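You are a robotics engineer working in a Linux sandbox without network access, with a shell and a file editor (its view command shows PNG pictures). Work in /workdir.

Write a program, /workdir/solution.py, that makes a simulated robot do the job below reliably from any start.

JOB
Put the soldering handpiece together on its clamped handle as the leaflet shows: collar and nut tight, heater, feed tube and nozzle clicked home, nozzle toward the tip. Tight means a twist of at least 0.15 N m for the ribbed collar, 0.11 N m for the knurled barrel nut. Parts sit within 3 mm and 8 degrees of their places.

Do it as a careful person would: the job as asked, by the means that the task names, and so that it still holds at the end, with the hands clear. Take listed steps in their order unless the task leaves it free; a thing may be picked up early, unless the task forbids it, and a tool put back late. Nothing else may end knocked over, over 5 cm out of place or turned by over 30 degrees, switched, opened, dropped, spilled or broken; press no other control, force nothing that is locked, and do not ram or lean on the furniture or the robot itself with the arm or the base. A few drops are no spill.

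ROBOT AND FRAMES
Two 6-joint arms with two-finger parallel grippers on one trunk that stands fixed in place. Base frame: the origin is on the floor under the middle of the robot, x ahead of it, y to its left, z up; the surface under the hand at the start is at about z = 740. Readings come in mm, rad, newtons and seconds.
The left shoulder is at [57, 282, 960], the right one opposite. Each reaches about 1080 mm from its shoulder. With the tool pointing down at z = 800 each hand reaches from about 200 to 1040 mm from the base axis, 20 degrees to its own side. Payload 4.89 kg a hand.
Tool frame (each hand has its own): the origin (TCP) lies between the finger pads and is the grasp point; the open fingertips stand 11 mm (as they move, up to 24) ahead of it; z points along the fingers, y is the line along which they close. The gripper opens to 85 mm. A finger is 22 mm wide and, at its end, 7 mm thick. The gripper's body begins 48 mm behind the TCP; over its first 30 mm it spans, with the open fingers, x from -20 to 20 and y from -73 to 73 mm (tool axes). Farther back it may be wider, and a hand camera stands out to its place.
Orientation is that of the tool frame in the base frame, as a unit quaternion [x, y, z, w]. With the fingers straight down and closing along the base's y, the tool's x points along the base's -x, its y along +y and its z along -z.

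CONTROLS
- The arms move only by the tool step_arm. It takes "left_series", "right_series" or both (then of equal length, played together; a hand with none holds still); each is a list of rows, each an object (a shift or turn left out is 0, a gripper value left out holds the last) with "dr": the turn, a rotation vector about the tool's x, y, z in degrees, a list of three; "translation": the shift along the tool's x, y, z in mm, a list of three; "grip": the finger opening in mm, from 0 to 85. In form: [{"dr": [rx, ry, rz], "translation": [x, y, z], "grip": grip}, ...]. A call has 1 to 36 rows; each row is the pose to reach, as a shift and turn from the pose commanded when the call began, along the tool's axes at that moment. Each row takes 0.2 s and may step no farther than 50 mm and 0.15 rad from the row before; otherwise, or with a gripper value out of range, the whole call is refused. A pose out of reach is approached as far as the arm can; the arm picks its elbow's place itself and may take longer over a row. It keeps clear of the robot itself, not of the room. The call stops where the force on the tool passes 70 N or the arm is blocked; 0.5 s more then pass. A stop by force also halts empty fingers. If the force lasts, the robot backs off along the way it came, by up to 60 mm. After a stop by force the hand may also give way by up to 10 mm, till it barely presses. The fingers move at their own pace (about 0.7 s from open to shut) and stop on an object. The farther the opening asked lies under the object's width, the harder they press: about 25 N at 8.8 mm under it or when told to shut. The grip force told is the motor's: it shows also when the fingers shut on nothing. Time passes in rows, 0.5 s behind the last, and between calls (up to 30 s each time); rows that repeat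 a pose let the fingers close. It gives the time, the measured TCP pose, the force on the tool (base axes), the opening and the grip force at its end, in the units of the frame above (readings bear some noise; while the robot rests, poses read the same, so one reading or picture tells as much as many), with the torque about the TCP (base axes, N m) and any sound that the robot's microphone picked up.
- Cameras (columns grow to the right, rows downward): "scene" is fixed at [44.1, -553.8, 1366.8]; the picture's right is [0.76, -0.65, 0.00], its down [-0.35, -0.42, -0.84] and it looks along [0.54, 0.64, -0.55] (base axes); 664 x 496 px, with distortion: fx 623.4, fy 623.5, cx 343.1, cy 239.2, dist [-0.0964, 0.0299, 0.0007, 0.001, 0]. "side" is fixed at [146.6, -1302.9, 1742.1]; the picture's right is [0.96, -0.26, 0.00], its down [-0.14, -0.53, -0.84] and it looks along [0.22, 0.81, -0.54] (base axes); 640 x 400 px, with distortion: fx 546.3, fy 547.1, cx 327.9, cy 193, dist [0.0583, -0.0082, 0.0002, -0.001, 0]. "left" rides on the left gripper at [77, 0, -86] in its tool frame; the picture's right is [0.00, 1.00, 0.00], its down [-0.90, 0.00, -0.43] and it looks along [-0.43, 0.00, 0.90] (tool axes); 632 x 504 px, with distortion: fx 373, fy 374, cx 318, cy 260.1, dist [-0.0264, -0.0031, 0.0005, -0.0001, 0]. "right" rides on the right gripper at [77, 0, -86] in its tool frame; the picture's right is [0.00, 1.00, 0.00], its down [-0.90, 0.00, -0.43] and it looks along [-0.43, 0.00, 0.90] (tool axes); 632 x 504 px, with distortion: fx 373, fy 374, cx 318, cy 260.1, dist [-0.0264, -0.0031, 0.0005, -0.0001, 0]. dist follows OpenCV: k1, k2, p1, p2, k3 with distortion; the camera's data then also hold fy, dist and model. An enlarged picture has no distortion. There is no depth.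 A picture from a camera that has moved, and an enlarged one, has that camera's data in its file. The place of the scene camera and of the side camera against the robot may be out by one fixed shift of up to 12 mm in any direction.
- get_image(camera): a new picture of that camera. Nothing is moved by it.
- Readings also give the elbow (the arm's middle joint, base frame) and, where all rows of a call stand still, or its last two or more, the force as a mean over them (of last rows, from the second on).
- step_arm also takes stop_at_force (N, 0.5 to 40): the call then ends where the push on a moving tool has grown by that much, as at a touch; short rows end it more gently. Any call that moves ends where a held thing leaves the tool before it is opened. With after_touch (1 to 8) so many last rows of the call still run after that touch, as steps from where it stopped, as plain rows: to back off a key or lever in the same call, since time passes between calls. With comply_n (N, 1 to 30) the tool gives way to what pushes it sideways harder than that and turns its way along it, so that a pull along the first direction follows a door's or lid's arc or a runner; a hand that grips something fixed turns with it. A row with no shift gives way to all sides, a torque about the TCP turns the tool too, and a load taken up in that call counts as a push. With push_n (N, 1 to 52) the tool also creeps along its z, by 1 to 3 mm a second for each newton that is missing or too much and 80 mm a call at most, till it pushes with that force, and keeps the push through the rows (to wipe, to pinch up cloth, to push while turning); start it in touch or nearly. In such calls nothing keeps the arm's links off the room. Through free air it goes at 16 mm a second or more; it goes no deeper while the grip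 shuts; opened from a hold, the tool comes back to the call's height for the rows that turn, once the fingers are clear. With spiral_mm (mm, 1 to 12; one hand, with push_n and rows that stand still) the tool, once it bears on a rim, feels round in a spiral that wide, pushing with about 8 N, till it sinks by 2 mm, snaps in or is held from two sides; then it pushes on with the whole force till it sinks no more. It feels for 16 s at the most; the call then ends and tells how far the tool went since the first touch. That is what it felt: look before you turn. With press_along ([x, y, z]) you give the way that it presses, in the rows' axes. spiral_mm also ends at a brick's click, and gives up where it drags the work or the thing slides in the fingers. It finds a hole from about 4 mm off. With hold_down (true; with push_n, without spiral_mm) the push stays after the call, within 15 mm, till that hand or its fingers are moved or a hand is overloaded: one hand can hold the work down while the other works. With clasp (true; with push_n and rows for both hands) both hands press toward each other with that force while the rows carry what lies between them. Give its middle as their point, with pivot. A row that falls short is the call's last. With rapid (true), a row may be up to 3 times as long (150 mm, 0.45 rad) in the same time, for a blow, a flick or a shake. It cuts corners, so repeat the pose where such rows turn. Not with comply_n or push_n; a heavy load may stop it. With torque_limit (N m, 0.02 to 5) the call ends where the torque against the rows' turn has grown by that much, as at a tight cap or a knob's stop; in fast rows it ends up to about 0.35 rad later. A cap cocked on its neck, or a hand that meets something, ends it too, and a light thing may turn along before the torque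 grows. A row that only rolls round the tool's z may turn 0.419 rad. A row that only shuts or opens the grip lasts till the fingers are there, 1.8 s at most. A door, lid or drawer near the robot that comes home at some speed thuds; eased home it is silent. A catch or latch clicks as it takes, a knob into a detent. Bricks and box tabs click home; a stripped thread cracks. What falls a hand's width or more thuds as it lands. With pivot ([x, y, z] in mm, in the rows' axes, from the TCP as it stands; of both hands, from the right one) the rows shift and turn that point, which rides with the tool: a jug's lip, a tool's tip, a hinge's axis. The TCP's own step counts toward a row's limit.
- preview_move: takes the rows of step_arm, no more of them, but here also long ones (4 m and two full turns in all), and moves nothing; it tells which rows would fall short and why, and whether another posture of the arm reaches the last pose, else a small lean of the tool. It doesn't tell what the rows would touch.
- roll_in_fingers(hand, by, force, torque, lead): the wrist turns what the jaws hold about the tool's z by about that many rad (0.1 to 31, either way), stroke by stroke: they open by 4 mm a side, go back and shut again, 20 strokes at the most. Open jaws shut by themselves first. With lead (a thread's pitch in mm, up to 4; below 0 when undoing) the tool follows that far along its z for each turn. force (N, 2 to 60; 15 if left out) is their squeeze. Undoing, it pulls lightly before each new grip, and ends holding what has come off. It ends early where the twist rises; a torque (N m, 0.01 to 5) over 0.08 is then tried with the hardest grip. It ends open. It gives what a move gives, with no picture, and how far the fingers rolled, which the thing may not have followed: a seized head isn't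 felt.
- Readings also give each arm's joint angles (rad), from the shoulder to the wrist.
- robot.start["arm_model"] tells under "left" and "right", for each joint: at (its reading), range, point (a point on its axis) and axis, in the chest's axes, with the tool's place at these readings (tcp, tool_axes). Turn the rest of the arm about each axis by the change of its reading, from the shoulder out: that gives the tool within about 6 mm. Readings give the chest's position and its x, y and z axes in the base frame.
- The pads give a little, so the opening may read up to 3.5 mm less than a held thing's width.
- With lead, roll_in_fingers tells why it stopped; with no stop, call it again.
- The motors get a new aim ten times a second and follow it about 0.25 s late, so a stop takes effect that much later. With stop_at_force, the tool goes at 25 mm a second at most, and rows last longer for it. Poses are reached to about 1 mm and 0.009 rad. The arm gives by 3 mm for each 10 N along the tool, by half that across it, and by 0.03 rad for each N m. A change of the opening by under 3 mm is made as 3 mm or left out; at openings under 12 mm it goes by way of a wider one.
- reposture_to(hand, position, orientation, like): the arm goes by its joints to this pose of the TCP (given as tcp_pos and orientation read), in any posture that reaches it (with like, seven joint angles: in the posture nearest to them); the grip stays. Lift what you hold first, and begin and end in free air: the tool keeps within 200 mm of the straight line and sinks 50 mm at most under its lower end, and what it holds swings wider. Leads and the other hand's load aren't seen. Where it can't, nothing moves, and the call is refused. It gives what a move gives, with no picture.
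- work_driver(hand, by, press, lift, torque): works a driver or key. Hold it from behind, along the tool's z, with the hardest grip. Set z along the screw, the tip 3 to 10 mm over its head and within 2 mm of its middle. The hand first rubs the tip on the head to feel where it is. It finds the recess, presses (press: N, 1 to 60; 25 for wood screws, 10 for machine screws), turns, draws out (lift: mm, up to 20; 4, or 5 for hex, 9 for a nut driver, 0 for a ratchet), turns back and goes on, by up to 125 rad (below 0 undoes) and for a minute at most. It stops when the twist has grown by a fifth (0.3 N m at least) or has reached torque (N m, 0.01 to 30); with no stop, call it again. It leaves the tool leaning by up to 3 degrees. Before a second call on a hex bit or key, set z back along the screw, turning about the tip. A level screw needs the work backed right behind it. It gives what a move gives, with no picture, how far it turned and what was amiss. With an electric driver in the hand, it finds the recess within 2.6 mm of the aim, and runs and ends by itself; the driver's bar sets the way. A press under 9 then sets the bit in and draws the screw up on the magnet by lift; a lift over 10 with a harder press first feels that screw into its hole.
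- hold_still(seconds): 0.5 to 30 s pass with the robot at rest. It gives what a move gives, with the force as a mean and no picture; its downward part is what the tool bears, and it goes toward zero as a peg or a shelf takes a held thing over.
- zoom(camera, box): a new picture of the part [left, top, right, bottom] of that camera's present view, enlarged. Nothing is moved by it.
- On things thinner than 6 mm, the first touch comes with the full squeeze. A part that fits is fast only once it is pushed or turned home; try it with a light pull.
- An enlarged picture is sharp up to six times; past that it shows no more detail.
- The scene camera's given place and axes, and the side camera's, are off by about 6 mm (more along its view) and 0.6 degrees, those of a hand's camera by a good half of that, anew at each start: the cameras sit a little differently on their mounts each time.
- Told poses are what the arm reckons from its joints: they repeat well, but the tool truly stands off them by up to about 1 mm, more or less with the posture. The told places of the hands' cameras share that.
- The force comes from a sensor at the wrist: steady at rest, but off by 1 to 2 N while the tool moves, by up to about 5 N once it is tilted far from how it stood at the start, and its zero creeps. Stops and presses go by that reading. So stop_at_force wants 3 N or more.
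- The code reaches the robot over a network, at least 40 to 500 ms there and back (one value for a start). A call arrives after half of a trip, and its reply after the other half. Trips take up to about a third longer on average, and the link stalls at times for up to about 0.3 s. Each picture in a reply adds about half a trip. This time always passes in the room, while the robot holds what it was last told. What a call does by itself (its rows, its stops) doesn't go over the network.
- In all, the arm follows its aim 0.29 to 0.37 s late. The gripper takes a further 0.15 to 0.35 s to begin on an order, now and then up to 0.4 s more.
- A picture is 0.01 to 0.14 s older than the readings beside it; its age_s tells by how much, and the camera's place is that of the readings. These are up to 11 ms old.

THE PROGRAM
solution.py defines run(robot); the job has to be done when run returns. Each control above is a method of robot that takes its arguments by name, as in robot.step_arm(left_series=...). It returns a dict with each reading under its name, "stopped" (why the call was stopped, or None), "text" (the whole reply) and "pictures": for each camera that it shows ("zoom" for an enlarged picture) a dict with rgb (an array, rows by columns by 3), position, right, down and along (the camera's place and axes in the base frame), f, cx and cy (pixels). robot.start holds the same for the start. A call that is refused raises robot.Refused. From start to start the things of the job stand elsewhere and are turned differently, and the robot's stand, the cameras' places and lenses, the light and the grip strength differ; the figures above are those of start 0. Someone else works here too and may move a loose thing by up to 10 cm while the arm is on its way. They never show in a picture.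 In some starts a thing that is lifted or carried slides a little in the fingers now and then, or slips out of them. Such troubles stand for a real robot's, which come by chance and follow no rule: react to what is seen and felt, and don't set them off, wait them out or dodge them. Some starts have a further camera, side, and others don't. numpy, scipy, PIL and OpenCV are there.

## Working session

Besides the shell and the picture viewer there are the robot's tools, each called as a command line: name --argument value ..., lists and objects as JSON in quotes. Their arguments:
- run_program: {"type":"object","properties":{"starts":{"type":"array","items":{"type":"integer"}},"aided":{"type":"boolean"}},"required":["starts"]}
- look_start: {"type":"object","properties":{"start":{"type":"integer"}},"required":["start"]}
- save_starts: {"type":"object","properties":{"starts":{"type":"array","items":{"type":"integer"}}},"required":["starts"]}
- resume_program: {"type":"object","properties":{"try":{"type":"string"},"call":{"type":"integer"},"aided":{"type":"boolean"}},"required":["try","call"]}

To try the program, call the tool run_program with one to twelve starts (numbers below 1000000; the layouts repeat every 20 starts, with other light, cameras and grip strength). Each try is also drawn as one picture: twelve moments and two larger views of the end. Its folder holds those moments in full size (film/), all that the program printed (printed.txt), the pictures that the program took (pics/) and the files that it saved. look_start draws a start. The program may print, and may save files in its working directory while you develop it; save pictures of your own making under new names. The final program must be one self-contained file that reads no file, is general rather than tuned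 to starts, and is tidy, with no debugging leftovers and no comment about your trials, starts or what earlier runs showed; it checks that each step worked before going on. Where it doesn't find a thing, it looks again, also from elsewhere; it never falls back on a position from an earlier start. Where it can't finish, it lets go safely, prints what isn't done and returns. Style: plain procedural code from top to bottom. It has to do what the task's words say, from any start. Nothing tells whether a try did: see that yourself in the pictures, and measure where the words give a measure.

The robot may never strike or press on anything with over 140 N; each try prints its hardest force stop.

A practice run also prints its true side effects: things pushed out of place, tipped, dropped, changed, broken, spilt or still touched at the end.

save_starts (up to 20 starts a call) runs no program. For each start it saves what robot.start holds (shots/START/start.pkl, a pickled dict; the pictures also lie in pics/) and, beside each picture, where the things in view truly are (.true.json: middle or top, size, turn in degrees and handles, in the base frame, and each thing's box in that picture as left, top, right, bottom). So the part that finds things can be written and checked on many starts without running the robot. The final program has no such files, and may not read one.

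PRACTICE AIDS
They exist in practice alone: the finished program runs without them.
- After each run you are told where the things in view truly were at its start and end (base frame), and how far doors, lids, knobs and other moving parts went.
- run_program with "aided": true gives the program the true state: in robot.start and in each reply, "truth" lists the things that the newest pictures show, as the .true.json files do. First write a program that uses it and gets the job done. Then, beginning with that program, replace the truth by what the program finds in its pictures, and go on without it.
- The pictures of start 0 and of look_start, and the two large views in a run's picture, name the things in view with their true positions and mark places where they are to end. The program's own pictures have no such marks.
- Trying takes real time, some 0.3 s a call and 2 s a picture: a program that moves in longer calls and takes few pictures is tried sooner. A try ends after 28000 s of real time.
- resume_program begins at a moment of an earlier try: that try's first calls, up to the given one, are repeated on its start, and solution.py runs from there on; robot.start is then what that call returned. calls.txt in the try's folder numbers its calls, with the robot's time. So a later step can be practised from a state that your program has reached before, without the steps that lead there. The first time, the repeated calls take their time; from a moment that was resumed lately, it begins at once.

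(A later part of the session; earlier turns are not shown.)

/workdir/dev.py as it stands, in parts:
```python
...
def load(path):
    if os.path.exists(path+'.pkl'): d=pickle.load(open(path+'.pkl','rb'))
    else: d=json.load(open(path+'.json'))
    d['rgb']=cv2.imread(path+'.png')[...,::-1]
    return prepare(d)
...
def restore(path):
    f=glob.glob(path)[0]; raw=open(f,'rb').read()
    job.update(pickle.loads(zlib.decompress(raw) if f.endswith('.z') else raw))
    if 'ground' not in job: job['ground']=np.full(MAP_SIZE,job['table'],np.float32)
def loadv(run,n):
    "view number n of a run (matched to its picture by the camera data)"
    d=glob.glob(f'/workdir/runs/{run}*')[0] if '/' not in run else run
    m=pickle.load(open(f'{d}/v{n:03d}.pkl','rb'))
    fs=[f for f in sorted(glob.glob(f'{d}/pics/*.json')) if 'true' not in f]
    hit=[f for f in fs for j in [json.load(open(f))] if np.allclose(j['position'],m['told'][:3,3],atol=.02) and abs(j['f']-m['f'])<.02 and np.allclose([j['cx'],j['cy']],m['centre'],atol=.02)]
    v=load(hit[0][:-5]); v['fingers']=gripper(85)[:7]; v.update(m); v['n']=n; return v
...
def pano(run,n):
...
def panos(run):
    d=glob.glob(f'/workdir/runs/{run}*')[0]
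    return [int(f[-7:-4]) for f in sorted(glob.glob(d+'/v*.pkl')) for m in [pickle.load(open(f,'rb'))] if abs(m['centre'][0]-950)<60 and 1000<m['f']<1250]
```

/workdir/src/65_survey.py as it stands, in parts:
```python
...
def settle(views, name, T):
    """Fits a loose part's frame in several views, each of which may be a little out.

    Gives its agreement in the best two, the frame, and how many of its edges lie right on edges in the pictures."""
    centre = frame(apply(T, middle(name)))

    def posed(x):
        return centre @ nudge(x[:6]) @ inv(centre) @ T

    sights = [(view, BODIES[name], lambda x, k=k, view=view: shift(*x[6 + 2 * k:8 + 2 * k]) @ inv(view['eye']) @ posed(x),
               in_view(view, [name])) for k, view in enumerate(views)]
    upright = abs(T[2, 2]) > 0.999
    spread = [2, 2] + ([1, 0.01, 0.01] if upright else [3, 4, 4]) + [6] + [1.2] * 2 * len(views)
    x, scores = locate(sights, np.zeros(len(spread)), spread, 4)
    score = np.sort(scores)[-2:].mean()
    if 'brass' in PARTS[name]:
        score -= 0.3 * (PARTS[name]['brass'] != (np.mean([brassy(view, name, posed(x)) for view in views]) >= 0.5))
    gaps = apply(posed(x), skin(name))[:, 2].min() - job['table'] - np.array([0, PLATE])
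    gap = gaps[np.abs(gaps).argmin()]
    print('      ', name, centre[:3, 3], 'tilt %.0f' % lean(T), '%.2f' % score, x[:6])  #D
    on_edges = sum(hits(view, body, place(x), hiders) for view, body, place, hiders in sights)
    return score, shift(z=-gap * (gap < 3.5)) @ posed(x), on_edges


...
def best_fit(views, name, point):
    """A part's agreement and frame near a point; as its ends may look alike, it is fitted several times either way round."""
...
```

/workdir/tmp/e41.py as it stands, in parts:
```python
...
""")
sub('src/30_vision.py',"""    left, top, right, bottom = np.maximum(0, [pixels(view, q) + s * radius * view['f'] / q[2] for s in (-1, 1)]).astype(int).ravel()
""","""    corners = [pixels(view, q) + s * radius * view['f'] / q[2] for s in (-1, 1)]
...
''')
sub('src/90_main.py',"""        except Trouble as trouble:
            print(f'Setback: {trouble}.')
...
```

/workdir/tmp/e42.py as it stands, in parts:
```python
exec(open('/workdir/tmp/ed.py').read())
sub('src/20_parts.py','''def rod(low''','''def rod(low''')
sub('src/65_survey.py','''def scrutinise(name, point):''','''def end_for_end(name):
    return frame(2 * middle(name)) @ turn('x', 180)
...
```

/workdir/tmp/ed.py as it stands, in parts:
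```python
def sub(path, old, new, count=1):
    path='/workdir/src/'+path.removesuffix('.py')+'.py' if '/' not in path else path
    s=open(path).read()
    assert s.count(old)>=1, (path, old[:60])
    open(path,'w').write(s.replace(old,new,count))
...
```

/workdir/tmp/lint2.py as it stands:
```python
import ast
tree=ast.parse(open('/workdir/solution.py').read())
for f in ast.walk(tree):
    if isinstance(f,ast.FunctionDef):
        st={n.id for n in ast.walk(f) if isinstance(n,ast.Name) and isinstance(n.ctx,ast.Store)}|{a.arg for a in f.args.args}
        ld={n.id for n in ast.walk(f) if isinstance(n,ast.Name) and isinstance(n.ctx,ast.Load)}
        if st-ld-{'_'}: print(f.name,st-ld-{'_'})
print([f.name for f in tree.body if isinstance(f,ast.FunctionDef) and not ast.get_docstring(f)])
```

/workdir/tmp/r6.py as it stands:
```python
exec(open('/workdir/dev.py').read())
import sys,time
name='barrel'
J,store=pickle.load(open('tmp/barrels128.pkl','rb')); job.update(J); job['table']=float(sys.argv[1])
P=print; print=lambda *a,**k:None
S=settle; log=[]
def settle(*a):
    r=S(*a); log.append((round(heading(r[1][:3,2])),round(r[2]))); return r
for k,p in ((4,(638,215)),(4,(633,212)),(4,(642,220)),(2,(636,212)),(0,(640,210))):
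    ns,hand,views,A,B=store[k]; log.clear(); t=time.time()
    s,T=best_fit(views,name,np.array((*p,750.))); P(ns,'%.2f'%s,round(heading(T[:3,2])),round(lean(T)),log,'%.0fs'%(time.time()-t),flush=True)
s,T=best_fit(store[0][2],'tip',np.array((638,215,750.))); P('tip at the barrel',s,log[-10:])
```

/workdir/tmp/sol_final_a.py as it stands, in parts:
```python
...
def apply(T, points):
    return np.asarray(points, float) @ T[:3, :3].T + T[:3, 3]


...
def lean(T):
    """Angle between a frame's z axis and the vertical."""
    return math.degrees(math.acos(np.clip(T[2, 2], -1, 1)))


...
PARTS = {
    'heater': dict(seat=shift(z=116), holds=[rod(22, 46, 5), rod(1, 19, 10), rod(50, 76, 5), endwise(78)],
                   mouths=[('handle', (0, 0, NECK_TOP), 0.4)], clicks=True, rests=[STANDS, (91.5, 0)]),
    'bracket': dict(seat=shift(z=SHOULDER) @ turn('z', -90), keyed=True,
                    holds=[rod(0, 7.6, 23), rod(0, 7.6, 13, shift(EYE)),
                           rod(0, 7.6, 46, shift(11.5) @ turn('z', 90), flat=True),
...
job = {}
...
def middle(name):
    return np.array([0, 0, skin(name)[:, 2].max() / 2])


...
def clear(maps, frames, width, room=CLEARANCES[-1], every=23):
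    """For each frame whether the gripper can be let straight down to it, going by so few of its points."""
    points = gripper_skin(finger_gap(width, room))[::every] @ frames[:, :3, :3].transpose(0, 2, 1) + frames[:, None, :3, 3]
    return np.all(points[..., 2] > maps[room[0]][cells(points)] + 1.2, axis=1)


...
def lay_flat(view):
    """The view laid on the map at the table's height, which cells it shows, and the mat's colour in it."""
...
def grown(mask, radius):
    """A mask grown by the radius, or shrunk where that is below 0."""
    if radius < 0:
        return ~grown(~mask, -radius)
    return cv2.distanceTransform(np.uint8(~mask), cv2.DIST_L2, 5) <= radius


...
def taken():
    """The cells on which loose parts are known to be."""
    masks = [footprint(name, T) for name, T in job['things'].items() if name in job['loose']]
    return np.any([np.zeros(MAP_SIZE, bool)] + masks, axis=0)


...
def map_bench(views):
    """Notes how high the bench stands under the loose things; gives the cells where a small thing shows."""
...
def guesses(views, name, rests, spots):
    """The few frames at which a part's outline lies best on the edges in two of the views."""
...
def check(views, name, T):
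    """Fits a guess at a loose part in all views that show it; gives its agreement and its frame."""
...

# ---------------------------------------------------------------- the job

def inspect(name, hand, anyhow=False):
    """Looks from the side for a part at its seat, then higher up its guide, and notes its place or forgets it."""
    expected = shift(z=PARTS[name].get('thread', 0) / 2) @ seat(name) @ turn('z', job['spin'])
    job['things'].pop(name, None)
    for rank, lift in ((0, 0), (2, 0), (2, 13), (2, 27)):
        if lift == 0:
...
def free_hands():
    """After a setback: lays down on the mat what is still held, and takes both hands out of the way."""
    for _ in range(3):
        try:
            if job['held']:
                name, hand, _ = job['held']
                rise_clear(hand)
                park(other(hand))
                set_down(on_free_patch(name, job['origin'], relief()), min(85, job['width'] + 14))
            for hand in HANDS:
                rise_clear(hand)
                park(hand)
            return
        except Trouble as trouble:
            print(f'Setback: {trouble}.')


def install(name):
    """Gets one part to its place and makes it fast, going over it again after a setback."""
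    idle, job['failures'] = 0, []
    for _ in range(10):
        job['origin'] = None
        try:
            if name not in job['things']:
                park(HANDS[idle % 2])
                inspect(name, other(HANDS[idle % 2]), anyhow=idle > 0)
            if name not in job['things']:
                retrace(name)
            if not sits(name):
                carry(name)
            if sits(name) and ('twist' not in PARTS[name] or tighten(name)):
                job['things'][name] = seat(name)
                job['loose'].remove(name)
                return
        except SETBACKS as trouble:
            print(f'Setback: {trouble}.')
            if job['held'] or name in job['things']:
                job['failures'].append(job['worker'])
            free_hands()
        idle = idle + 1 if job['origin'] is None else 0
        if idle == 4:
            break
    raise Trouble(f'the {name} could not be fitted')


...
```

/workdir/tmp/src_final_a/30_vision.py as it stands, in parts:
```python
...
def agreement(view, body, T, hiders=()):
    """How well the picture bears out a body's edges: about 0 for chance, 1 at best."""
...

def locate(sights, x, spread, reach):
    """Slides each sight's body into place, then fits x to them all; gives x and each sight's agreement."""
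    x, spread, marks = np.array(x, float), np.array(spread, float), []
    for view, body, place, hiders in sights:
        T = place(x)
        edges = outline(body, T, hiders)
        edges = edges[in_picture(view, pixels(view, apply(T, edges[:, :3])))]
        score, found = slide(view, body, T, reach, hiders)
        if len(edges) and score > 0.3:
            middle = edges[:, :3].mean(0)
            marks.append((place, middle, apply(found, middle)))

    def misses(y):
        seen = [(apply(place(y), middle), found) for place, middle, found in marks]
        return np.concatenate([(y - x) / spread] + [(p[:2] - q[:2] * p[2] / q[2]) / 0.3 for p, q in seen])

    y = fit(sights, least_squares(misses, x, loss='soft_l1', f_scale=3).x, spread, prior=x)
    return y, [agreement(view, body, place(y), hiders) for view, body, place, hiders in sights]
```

```bash
cd /workdir && cp -r src tmp/src_pre_e43 && cat > tmp/e43.py <<'EOF'
exec(open('/workdir/tmp/ed.py').read())
sub('src/30_vision.py','''def locate(sights, x, spread, reach):
    """Slides each sight's body into place, then fits x to them all; gives x and each sight's agreement."""
    x, spread, marks = np.array(x, float), np.array(spread, float), []
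''','''def locate(sights, x, spread, reach, steady=()):
    """Slides each sight's body into place, then fits x to them all; gives x and each sight's agreement.

    The sliding leaves those numbers alone whose indices are in steady."""
    x, marks = np.array(x, float), []
    leeway = np.array([0.01 if k in steady else s for k, s in enumerate(spread)])
''')
sub('src/30_vision.py','[(y - x) / spread]','[(y - x) / leeway]')
sub('src/65_survey.py','locate(sights, np.zeros(len(spread)), spread, 4)','locate(sights, np.zeros(len(spread)), spread, 4, steady=() if upright else (3, 4, 5))')
EOF
./py tmp/e43.py; (./py tmp/r6.py 740.0 > tmp/o1.txt & ./py tmp/r6.py 739.4 > tmp/o2.txt; wait); cat tmp/o1.txt tmp/o2.txt; cat tmp/f8.py
```

```text
(460, 462, 464) 0.84 88 81 [(88, 556), (-92, 38), (-92, 116), (88, 567), (-90, 63), (-92, 28), (89, 562), (90, 177), (87, 126), (89, 243), (89, 552), (-91, 188), (-89, 8), (-93, 116), (-91, 23), (-91, 79)] 11s
(460, 462, 464) 0.84 89 81 [(88, 561), (-92, 76), (-92, 108), (88, 556), (-92, 85), (-92, 27), (89, 563), (90, 139), (87, 164), (89, 376), (88, 479), (-92, 184), (-89, -15), (-93, 117), (-91, -3), (-91, 99)] 10s
(460, 462, 464) 0.84 88 81 [(89, 569), (-92, 30), (-92, 63), (88, 560), (-90, 75), (-92, 54), (89, 559), (91, -16), (87, 174), (89, 383), (88, 476), (-92, 188), (-89, -7), (-93, 76), (-91, 3), (-91, 101)] 10s
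(177, 179, 182) 0.85 88 81 [(89, 555), (-92, 195), (-90, 65), (88, 542), (-90, 73), (88, 550), (88, 545), (91, 110), (87, 228), (88, 227), (88, 543), (-91, 184), (-89, -10), (-93, 72), (-91, 54), (-91, 95)] 11s
(108, 110, 113) 0.85 88 81 [(88, 577), (-90, 104), (-90, 96), (88, 575), (-90, 104), (88, 567), (88, 565), (90, 217), (87, 251), (88, 347), (88, 563), (-92, 226), (-89, 56), (-93, 74), (-91, 94), (-92, 121)] 8s
tip at the barrel 0.5748051072949671 [(89, -176), (92, -149), (86, -156), (89, -129), (89, -173), (-91, -134), (-88, -203), (-95, -219), (-92, -215), (-92, -169)]
(460, 462, 464) 0.84 89 81 [(88, 561), (-92, 32), (-90, 64), (89, 568), (-92, 131), (89, 565), (89, 562), (90, 130), (86, 117), (89, 238), (88, 555), (-91, 185), (-90, 10), (-93, 115), (-91, 12), (-91, 62)] 11s
(460, 462, 464) 0.84 89 81 [(89, 563), (-90, 37), (-92, 102), (88, 567), (-90, 77), (-92, 13), (89, 561), (90, 128), (87, 139), (89, 324), (88, 543), (-91, 177), (-89, -6), (-93, 119), (-91, 1), (-91, 66)] 10s
(460, 462, 464) 0.85 89 81 [(89, 570), (-92, 23), (-90, 108), (89, 566), (-92, 145), (-90, 39), (89, 562), (90, 102), (87, 124), (89, 522), (88, 473), (-91, 187), (-89, 16), (-93, 113), (-91, 11), (-91, 59)] 9s
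(177, 179, 182) 0.84 89 81 [(88, 552), (-90, 57), (-90, 69), (89, 555), (-90, 97), (89, 555), (89, 547), (91, 53), (87, 257), (88, 210), (88, 546), (-91, 194), (-89, -8), (-93, 99), (-91, 85), (-91, 107)] 9s
(108, 110, 113) 0.85 88 81 [(88, 577), (-92, 222), (-92, 222), (88, 569), (-92, 253), (88, 549), (88, 568), (91, 121), (87, 86), (88, 248), (89, 547), (-92, 262), (-89, 46), (-94, 97), (-91, 90), (-92, 145)] 10s
tip at the barrel 0.5630699938738909 [(-91, 63), (-88, -130), (-94, -93), (-91, 9), (-91, 54), (88, 3), (92, -151), (86, -132), (89, -153), (89, -40)]
from tmp.sv import *
import sys,builtins,io,contextlib
for s in map(int,sys.argv[1:]):
    views=survey_data(s); t=time.process_time(); job['loose']=list(PARTS)
    buf=io.StringIO()
    with contextlib.redirect_stdout(buf): recognise(views,map_bench(views))
    open(f'tmp/rec{s}.txt','w').write(buf.getvalue())
    tr=truth(s); sc={l.split()[1]:l.split()[2] for l in buf.getvalue().splitlines() if l.startswith('found')}
    print(s,'%.0fs'%(time.process_time()-t),job['left_end'],' | '.join('%s %s d%.0f t%.0f'%(n[:4],sc[n],np.linalg.norm(apply(job['things'][n],middle(n))[:2]-tr[n]['centre'][:2]),lean(job['things'][n])) if n in job['things'] else n+' MISSING' for n in PARTS),flush=True)
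    pickle.dump(dict(job),open(f'tmp/job{s}.pkl','wb'))
```

```bash
cd /workdir && cat > tmp/r7.py <<'EOF'
exec(open('/workdir/dev.py').read())
import re,sys,time
P=print; print=lambda *a,**k:None
cases=[]
for log in sorted(glob.glob('runs/02[3-9]_*/log.txt')):
    d=os.path.dirname(log); t=open(log).read()
    if not glob.glob(d+'/s*_surveyed*'): continue
    ns=sorted({int(os.path.basename(f)[1:].split('_')[0]) for f in glob.glob(d+'/d*_round.jpg')})
    triples=[(a,b,c) for a,b,c in zip(ns,ns[1:],ns[2:]) if 2<=b-a<=3 and 2<=c-b<=3]
    fs=[(m[1],float(m[2]),np.array(m[3].split(),float),int(m[4])) for m in re.finditer(r'found (\w+) (\S+) \[(.*?)\] tilt (\d+)',t)]
    for tr in triples:
        ms=[pickle.load(open(f'{d}/v{n:03d}.pkl','rb')) for n in tr]; A=np.zeros((3,3)); b=np.zeros(3)
        for m in ms:
            r=m['eye'][:3,:3]@np.r_[(np.array([316,252])-m['centre'])/m['f'],1]; r/=np.linalg.norm(r); Q=np.eye(3)-np.outer(r,r); A+=Q; b+=Q@m['eye'][:3,3]
        p=np.linalg.solve(A,b); near=[f for f in fs if np.linalg.norm((f[2]-p)[:2])<16 and f[3]>20]
        if near: cases.append((d,tr,p,near[0] if near[0][0]!='collar' else near[-1]))
seen={}; cases=[c for c in cases if seen.setdefault(c[3][0],[]).append(1) or len(seen[c[3][0]])<=6]
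S=settle; H=[]
def settle(*a):
    r=S(*a); H.append(r[2]); return r
t0=time.time()
for d,tr,p,f in cases[int(sys.argv[1])::2]:
    if time.time()-t0>230: break
    restore(d+'/s*_surveyed*'); job['things']={'handle':job['things']['handle']}; H.clear()
    s,T=best_fit([loadv(d,n) for n in tr],f[0],p)
    P(d[5:],f[0],'old %.2f t%d'%(f[1],f[3]),'new %.2f t%.0f d%.1f hits %.0f'%(s,lean(T),np.linalg.norm(apply(T,middle(f[0]))-f[2]),max(H)),flush=True)
P(len(cases))
EOF
(./py tmp/r7.py 0 > tmp/o1.txt 2>&1 & ./py tmp/r7.py 1 > tmp/o2.txt 2>&1; wait); cat tmp/o1.txt tmp/o2.txt | sort -k2,2
```

```text
32
32
023_start91 barrel old 0.82 t91 new 0.82 t91 d0.2 hits 565
023_start100 bracket old 0.80 t90 new 0.80 t90 d0.1 hits 892
023_start89 bracket old 0.80 t90 new 0.80 t90 d0.0 hits 675
023_start89 bracket old 0.91 t180 new 0.91 t180 d0.0 hits 960
023_start94 bracket old 0.82 t90 new 0.82 t90 d0.1 hits 788
023_start96 bracket old 0.87 t25 new 0.87 t25 d0.1 hits 1004
023_start100 collar old 0.78 t100 new 0.76 t100 d0.1 hits 933
023_start100 collar old 0.78 t100 new 0.77 t100 d0.0 hits 937
023_start100 collar old 0.78 t100 new 0.77 t100 d0.1 hits 951
023_start100 collar old 0.78 t100 new 0.78 t100 d0.2 hits 950
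023_start89 collar old 0.83 t110 new 0.83 t110 d0.1 hits 875
023_start90 collar old 0.68 t110 new 0.84 t110 d1.3 hits 771
023_start92 heater old 0.90 t92 new 0.89 t92 d0.1 hits 818
023_start95 heater old 0.85 t83 new 0.85 t83 d0.0 hits 535
023_start95 heater old 0.85 t83 new 0.86 t83 d3.7 hits 518
023_start90 nozzle old 0.65 t90 new 0.64 t90 d0.2 hits 316
023_start91 nozzle old 0.69 t98 new 0.68 t97 d1.2 hits 270
023_start91 nozzle old 0.69 t98 new 0.71 t97 d2.5 hits 307
023_start91 nozzle old 0.69 t98 new 0.71 t97 d2.5 hits 311
023_start91 nozzle old 0.69 t98 new 0.71 t98 d2.6 hits 301
023_start89 tip old 0.82 t91 new 0.79 t90 d0.6 hits 425
023_start94 tip old 0.81 t90 new 0.81 t90 d0.1 hits 441
023_start91 tube old 0.74 t90 new 0.74 t90 d0.0 hits 482
023_start94 tube old 0.74 t104 new 0.74 t104 d0.0 hits 619
```

```bash
cd /workdir && python3 - <<'EOF'
import re,glob
out=[]
for log in glob.glob('runs/02[1-9]_*/log.txt'):
    ts=[(m[1],float(m[2])) for m in re.finditer(r'== snap (surveyed|done_\w+) call \d+ t (\S+)',open(log).read())]
    out+=[(round(b[1]-a[1]),b[0][5:],log[5:17]) for a,b in zip(ts,ts[1:])]
print(len(out),sorted(out,reverse=True)[:10])
EOF
cat > tmp/e44.py <<'EOF'
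exec(open('/workdir/tmp/ed.py').read())
sub('src/90_main.py',"""min(85, job['width'] + 14))
""","""min(85, job['width'] + 14))
                if abs(job['origin'][2, 2]) < 0.5:
                    # A part that lay may have been taken end for end, so it is looked at afresh.
                    job['things'].pop(name, None)
""")
sub('src/90_main.py',"""    idle, job['failures'] = 0, []
""","""    idle, job['failures'], begun = 0, [], job['read']['time_s']
""")
sub('src/90_main.py',"""        if idle == 4:
""","""        if idle == 4 or job['read']['time_s'] - begun > PATIENCE:
""")
sub('src/90_main.py',"""# ---------------------------------------------------------------- the job

""","""# ---------------------------------------------------------------- the job

# No new attempt is begun on a part that has taken this many seconds.
PATIENCE = 1000


""")
EOF
./py tmp/e44.py
cat > tmp/r8.py <<'EOF'
exec(open('/workdir/dev.py').read())
import sys,time
P=print; print=lambda *a,**k:None
L=locate; t0=time.time()
for d in sorted(glob.glob('runs/029_start*'))[int(sys.argv[1])::2]:
    if time.time()-t0>100: break
    restore(d+'/s*_surveyed*'); T0=job['things']['collar']; views=[pano(d[5:],k) for k in panos(d[5:])[:4]]
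    for v in views: v.update(zip(('flat','seen','mat'),lay_flat(v)))
    del job['things']['collar']; spots=map_bench(views); gs=guesses(views,'collar',PARTS['collar']['rests'][:1],spots&~grown(taken(),5)); out=[]
    for steady in (False,True):
        locate=L if steady else (lambda s,x,sp,r,steady=():L(s,x,sp,r))
        rs=sorted((check(views,'collar',T) for T in gs),key=lambda f:-f[0]); s,T=rs[0]
        out.append('%.2f (next %.2f) d%.1f a%.1f'%(s,rs[1][0],np.linalg.norm(apply(T-T0,middle('collar'))),np.degrees(np.arccos(np.clip(T[:3,2]@T0[:3,2],-1,1)))))
    P(d[5:],'old',out[0],'| new',out[1],flush=True)
EOF
(./py tmp/r8.py 0 > tmp/o1.txt 2>&1 & ./py tmp/r8.py 1 > tmp/o2.txt 2>&1; wait); cat tmp/o1.txt tmp/o2.txt; python3 build.py final; python3 tmp/lint2.py | head -2 | cut -c1-80; diff tmp/sol_final_a.py solution.py
```

```text
379 [(616, 'bracket', '023_start92/'), (580, 'bracket', '023_start89/'), (535, 'collar', '021_start85/'), (529, 'bracket', '023_start94/'), (525, 'nut', '023_start90/'), (500, 'collar', '021_start84/'), (495, 'collar', '028_start104'), (401, 'nozzle', '023_start90/'), (394, 'collar', '023_start92/'), (392, 'bracket', '023_start98/')]
029_start113 old 0.83 (next 0.31) d0.0 a0.0 | new 0.83 (next 0.31) d0.0 a0.0
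029_start115 old 0.79 (next 0.28) d0.0 a0.0 | new 0.79 (next 0.28) d0.0 a0.0
029_start117 old 0.73 (next 0.38) d0.0 a0.0 | new 0.73 (next 0.35) d0.0 a0.0
029_start119 old 0.82 (next 0.43) d0.0 a0.0 | new 0.82 (next 0.44) d0.0 a0.0
029_start114 old 0.76 (next 0.27) d0.0 a0.0 | new 0.75 (next 0.27) d0.1 a0.5
029_start116 old 0.74 (next 0.41) d0.0 a0.0 | new 0.74 (next 0.41) d0.0 a0.0
029_start118 old 0.81 (next 0.38) d0.0 a0.0 | new 0.81 (next 0.37) d0.0 a0.0
029_start120 old 0.78 (next 0.37) d0.0 a0.0 | new 0.78 (next 0.37) d0.0 a0.0
029_start122 old 0.79 (next 0.27) d0.0 a0.0 | new 0.80 (next 0.27) d0.0 a0.0
1925 lines
unused top: {'run'}
['frame', 'shift', 'turn', 'inv', 'apply', 'rotvec', 'heading', 'wrap', 'block',
498,500c498,503
< def locate(sights, x, spread, reach):
<     """Slides each sight's body into place, then fits x to them all; gives x and each sight's agreement."""
<     x, spread, marks = np.array(x, float), np.array(spread, float), []
---
> def locate(sights, x, spread, reach, steady=()):
>     """Slides each sight's body into place, then fits x to them all; gives x and each sight's agreement.
> 
>     The sliding leaves those numbers alone whose indices are in steady."""
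>     x, marks = np.array(x, float), []
>     leeway = np.array([0.01 if k in steady else s for k, s in enumerate(spread)])
512c515
<         return np.concatenate([(y - x) / spread] + [(p[:2] - q[:2] * p[2] / q[2]) / 0.3 for p, q in seen])
---
>         return np.concatenate([(y - x) / leeway] + [(p[:2] - q[:2] * p[2] / q[2]) / 0.3 for p, q in seen])
1248c1251
<     x, scores = locate(sights, np.zeros(len(spread)), spread, 4)
---
>     x, scores = locate(sights, np.zeros(len(spread)), spread, 4, steady=() if upright else (3, 4, 5))
1344a1348,1361
> def end_for_end(name):
>     return frame(2 * middle(name)) @ turn('x', 180)
> 
> 
> def best_fit(views, name, point):
>     """A part's agreement and frame near a point; as its ends may look alike, it is fitted several times either way round."""
>     best = max((settle(views, name, T) for T in search(views, name, point)), key=lambda f: f[0])
>     centre, tips = frame(middle(name)), [np.eye(4)]
>     if abs(best[1][2, 2]) < 0.98:
>         tips += [centre @ turn(axis, degrees) @ inv(centre) for axis in 'xy' for degrees in (-3, 3)]
>     fits = [settle(views, name, T @ tip) for T in (best[1], best[1] @ end_for_end(name)) for tip in tips]
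>     return max([best] + fits, key=lambda f: f[2])[:2]
> 
> 
1349,1350c1366
<         best = max((settle(views, name, T) for T in search(views, name, point)), key=lambda f: f[0])
<         score, T, _ = max(best, settle(views, name, best[1] @ frame(2 * middle(name)) @ turn('x', 180)), key=lambda f: f[2])
---
>         score, T = best_fit(views, name, point)
1736a1753,1756
> # No new attempt is begun on a part that has taken this many seconds.
> PATIENCE = 1000
> 
> 
1842a1863,1865
>                 if abs(job['origin'][2, 2]) < 0.5:
>                     # A part that lay may have been taken end for end, so it is looked at afresh.
>                     job['things'].pop(name, None)
1853c1876
<     idle, job['failures'] = 0, []
---
>     idle, job['failures'], begun = 0, [], job['read']['time_s']
1874c1897
<         if idle == 4:
---
>         if idle == 4 or job['read']['time_s'] - begun > PATIENCE:
```

```bash
cd /workdir; wc -l solution.py; python3 -c "import ast;ast.parse(open('solution.py').read());print('ok')"; diff <(cat tmp/sol_final_a.py) solution.py | head -150
```

```text
1925 solution.py
ok
498,500c498,503
< def locate(sights, x, spread, reach):
<     """Slides each sight's body into place, then fits x to them all; gives x and each sight's agreement."""
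<     x, spread, marks = np.array(x, float), np.array(spread, float), []
---
> def locate(sights, x, spread, reach, steady=()):
>     """Slides each sight's body into place, then fits x to them all; gives x and each sight's agreement.
> 
>     The sliding leaves those numbers alone whose indices are in steady."""
>     x, marks = np.array(x, float), []
>     leeway = np.array([0.01 if k in steady else s for k, s in enumerate(spread)])
512c515
<         return np.concatenate([(y - x) / spread] + [(p[:2] - q[:2] * p[2] / q[2]) / 0.3 for p, q in seen])
---
>         return np.concatenate([(y - x) / leeway] + [(p[:2] - q[:2] * p[2] / q[2]) / 0.3 for p, q in seen])
1248c1251
<     x, scores = locate(sights, np.zeros(len(spread)), spread, 4)
---
>     x, scores = locate(sights, np.zeros(len(spread)), spread, 4, steady=() if upright else (3, 4, 5))
1344a1348,1361
> def end_for_end(name):
>     return frame(2 * middle(name)) @ turn('x', 180)
> 
> 
> def best_fit(views, name, point):
>     """A part's agreement and frame near a point; as its ends may look alike, it is fitted several times either way round."""
>     best = max((settle(views, name, T) for T in search(views, name, point)), key=lambda f: f[0])
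>     centre, tips = frame(middle(name)), [np.eye(4)]
>     if abs(best[1][2, 2]) < 0.98:
>         tips += [centre @ turn(axis, degrees) @ inv(centre) for axis in 'xy' for degrees in (-3, 3)]
>     fits = [settle(views, name, T @ tip) for T in (best[1], best[1] @ end_for_end(name)) for tip in tips]
>     return max([best] + fits, key=lambda f: f[2])[:2]
> 
> 
1349,1350c1366
<         best = max((settle(views, name, T) for T in search(views, name, point)), key=lambda f: f[0])
<         score, T, _ = max(best, settle(views, name, best[1] @ frame(2 * middle(name)) @ turn('x', 180)), key=lambda f: f[2])
---
>         score, T = best_fit(views, name, point)
1736a1753,1756
> # No new attempt is begun on a part that has taken this many seconds.
> PATIENCE = 1000
> 
> 
1842a1863,1865
>                 if abs(job['origin'][2, 2]) < 0.5:
>                     # A part that lay may have been taken end for end, so it is looked at afresh.
>                     job['things'].pop(name, None)
1853c1876
<     idle, job['failures'] = 0, []
---
>     idle, job['failures'], begun = 0, [], job['read']['time_s']
1874c1897
<         if idle == 4:
---
>         if idle == 4 or job['read']['time_s'] - begun > PATIENCE:
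```

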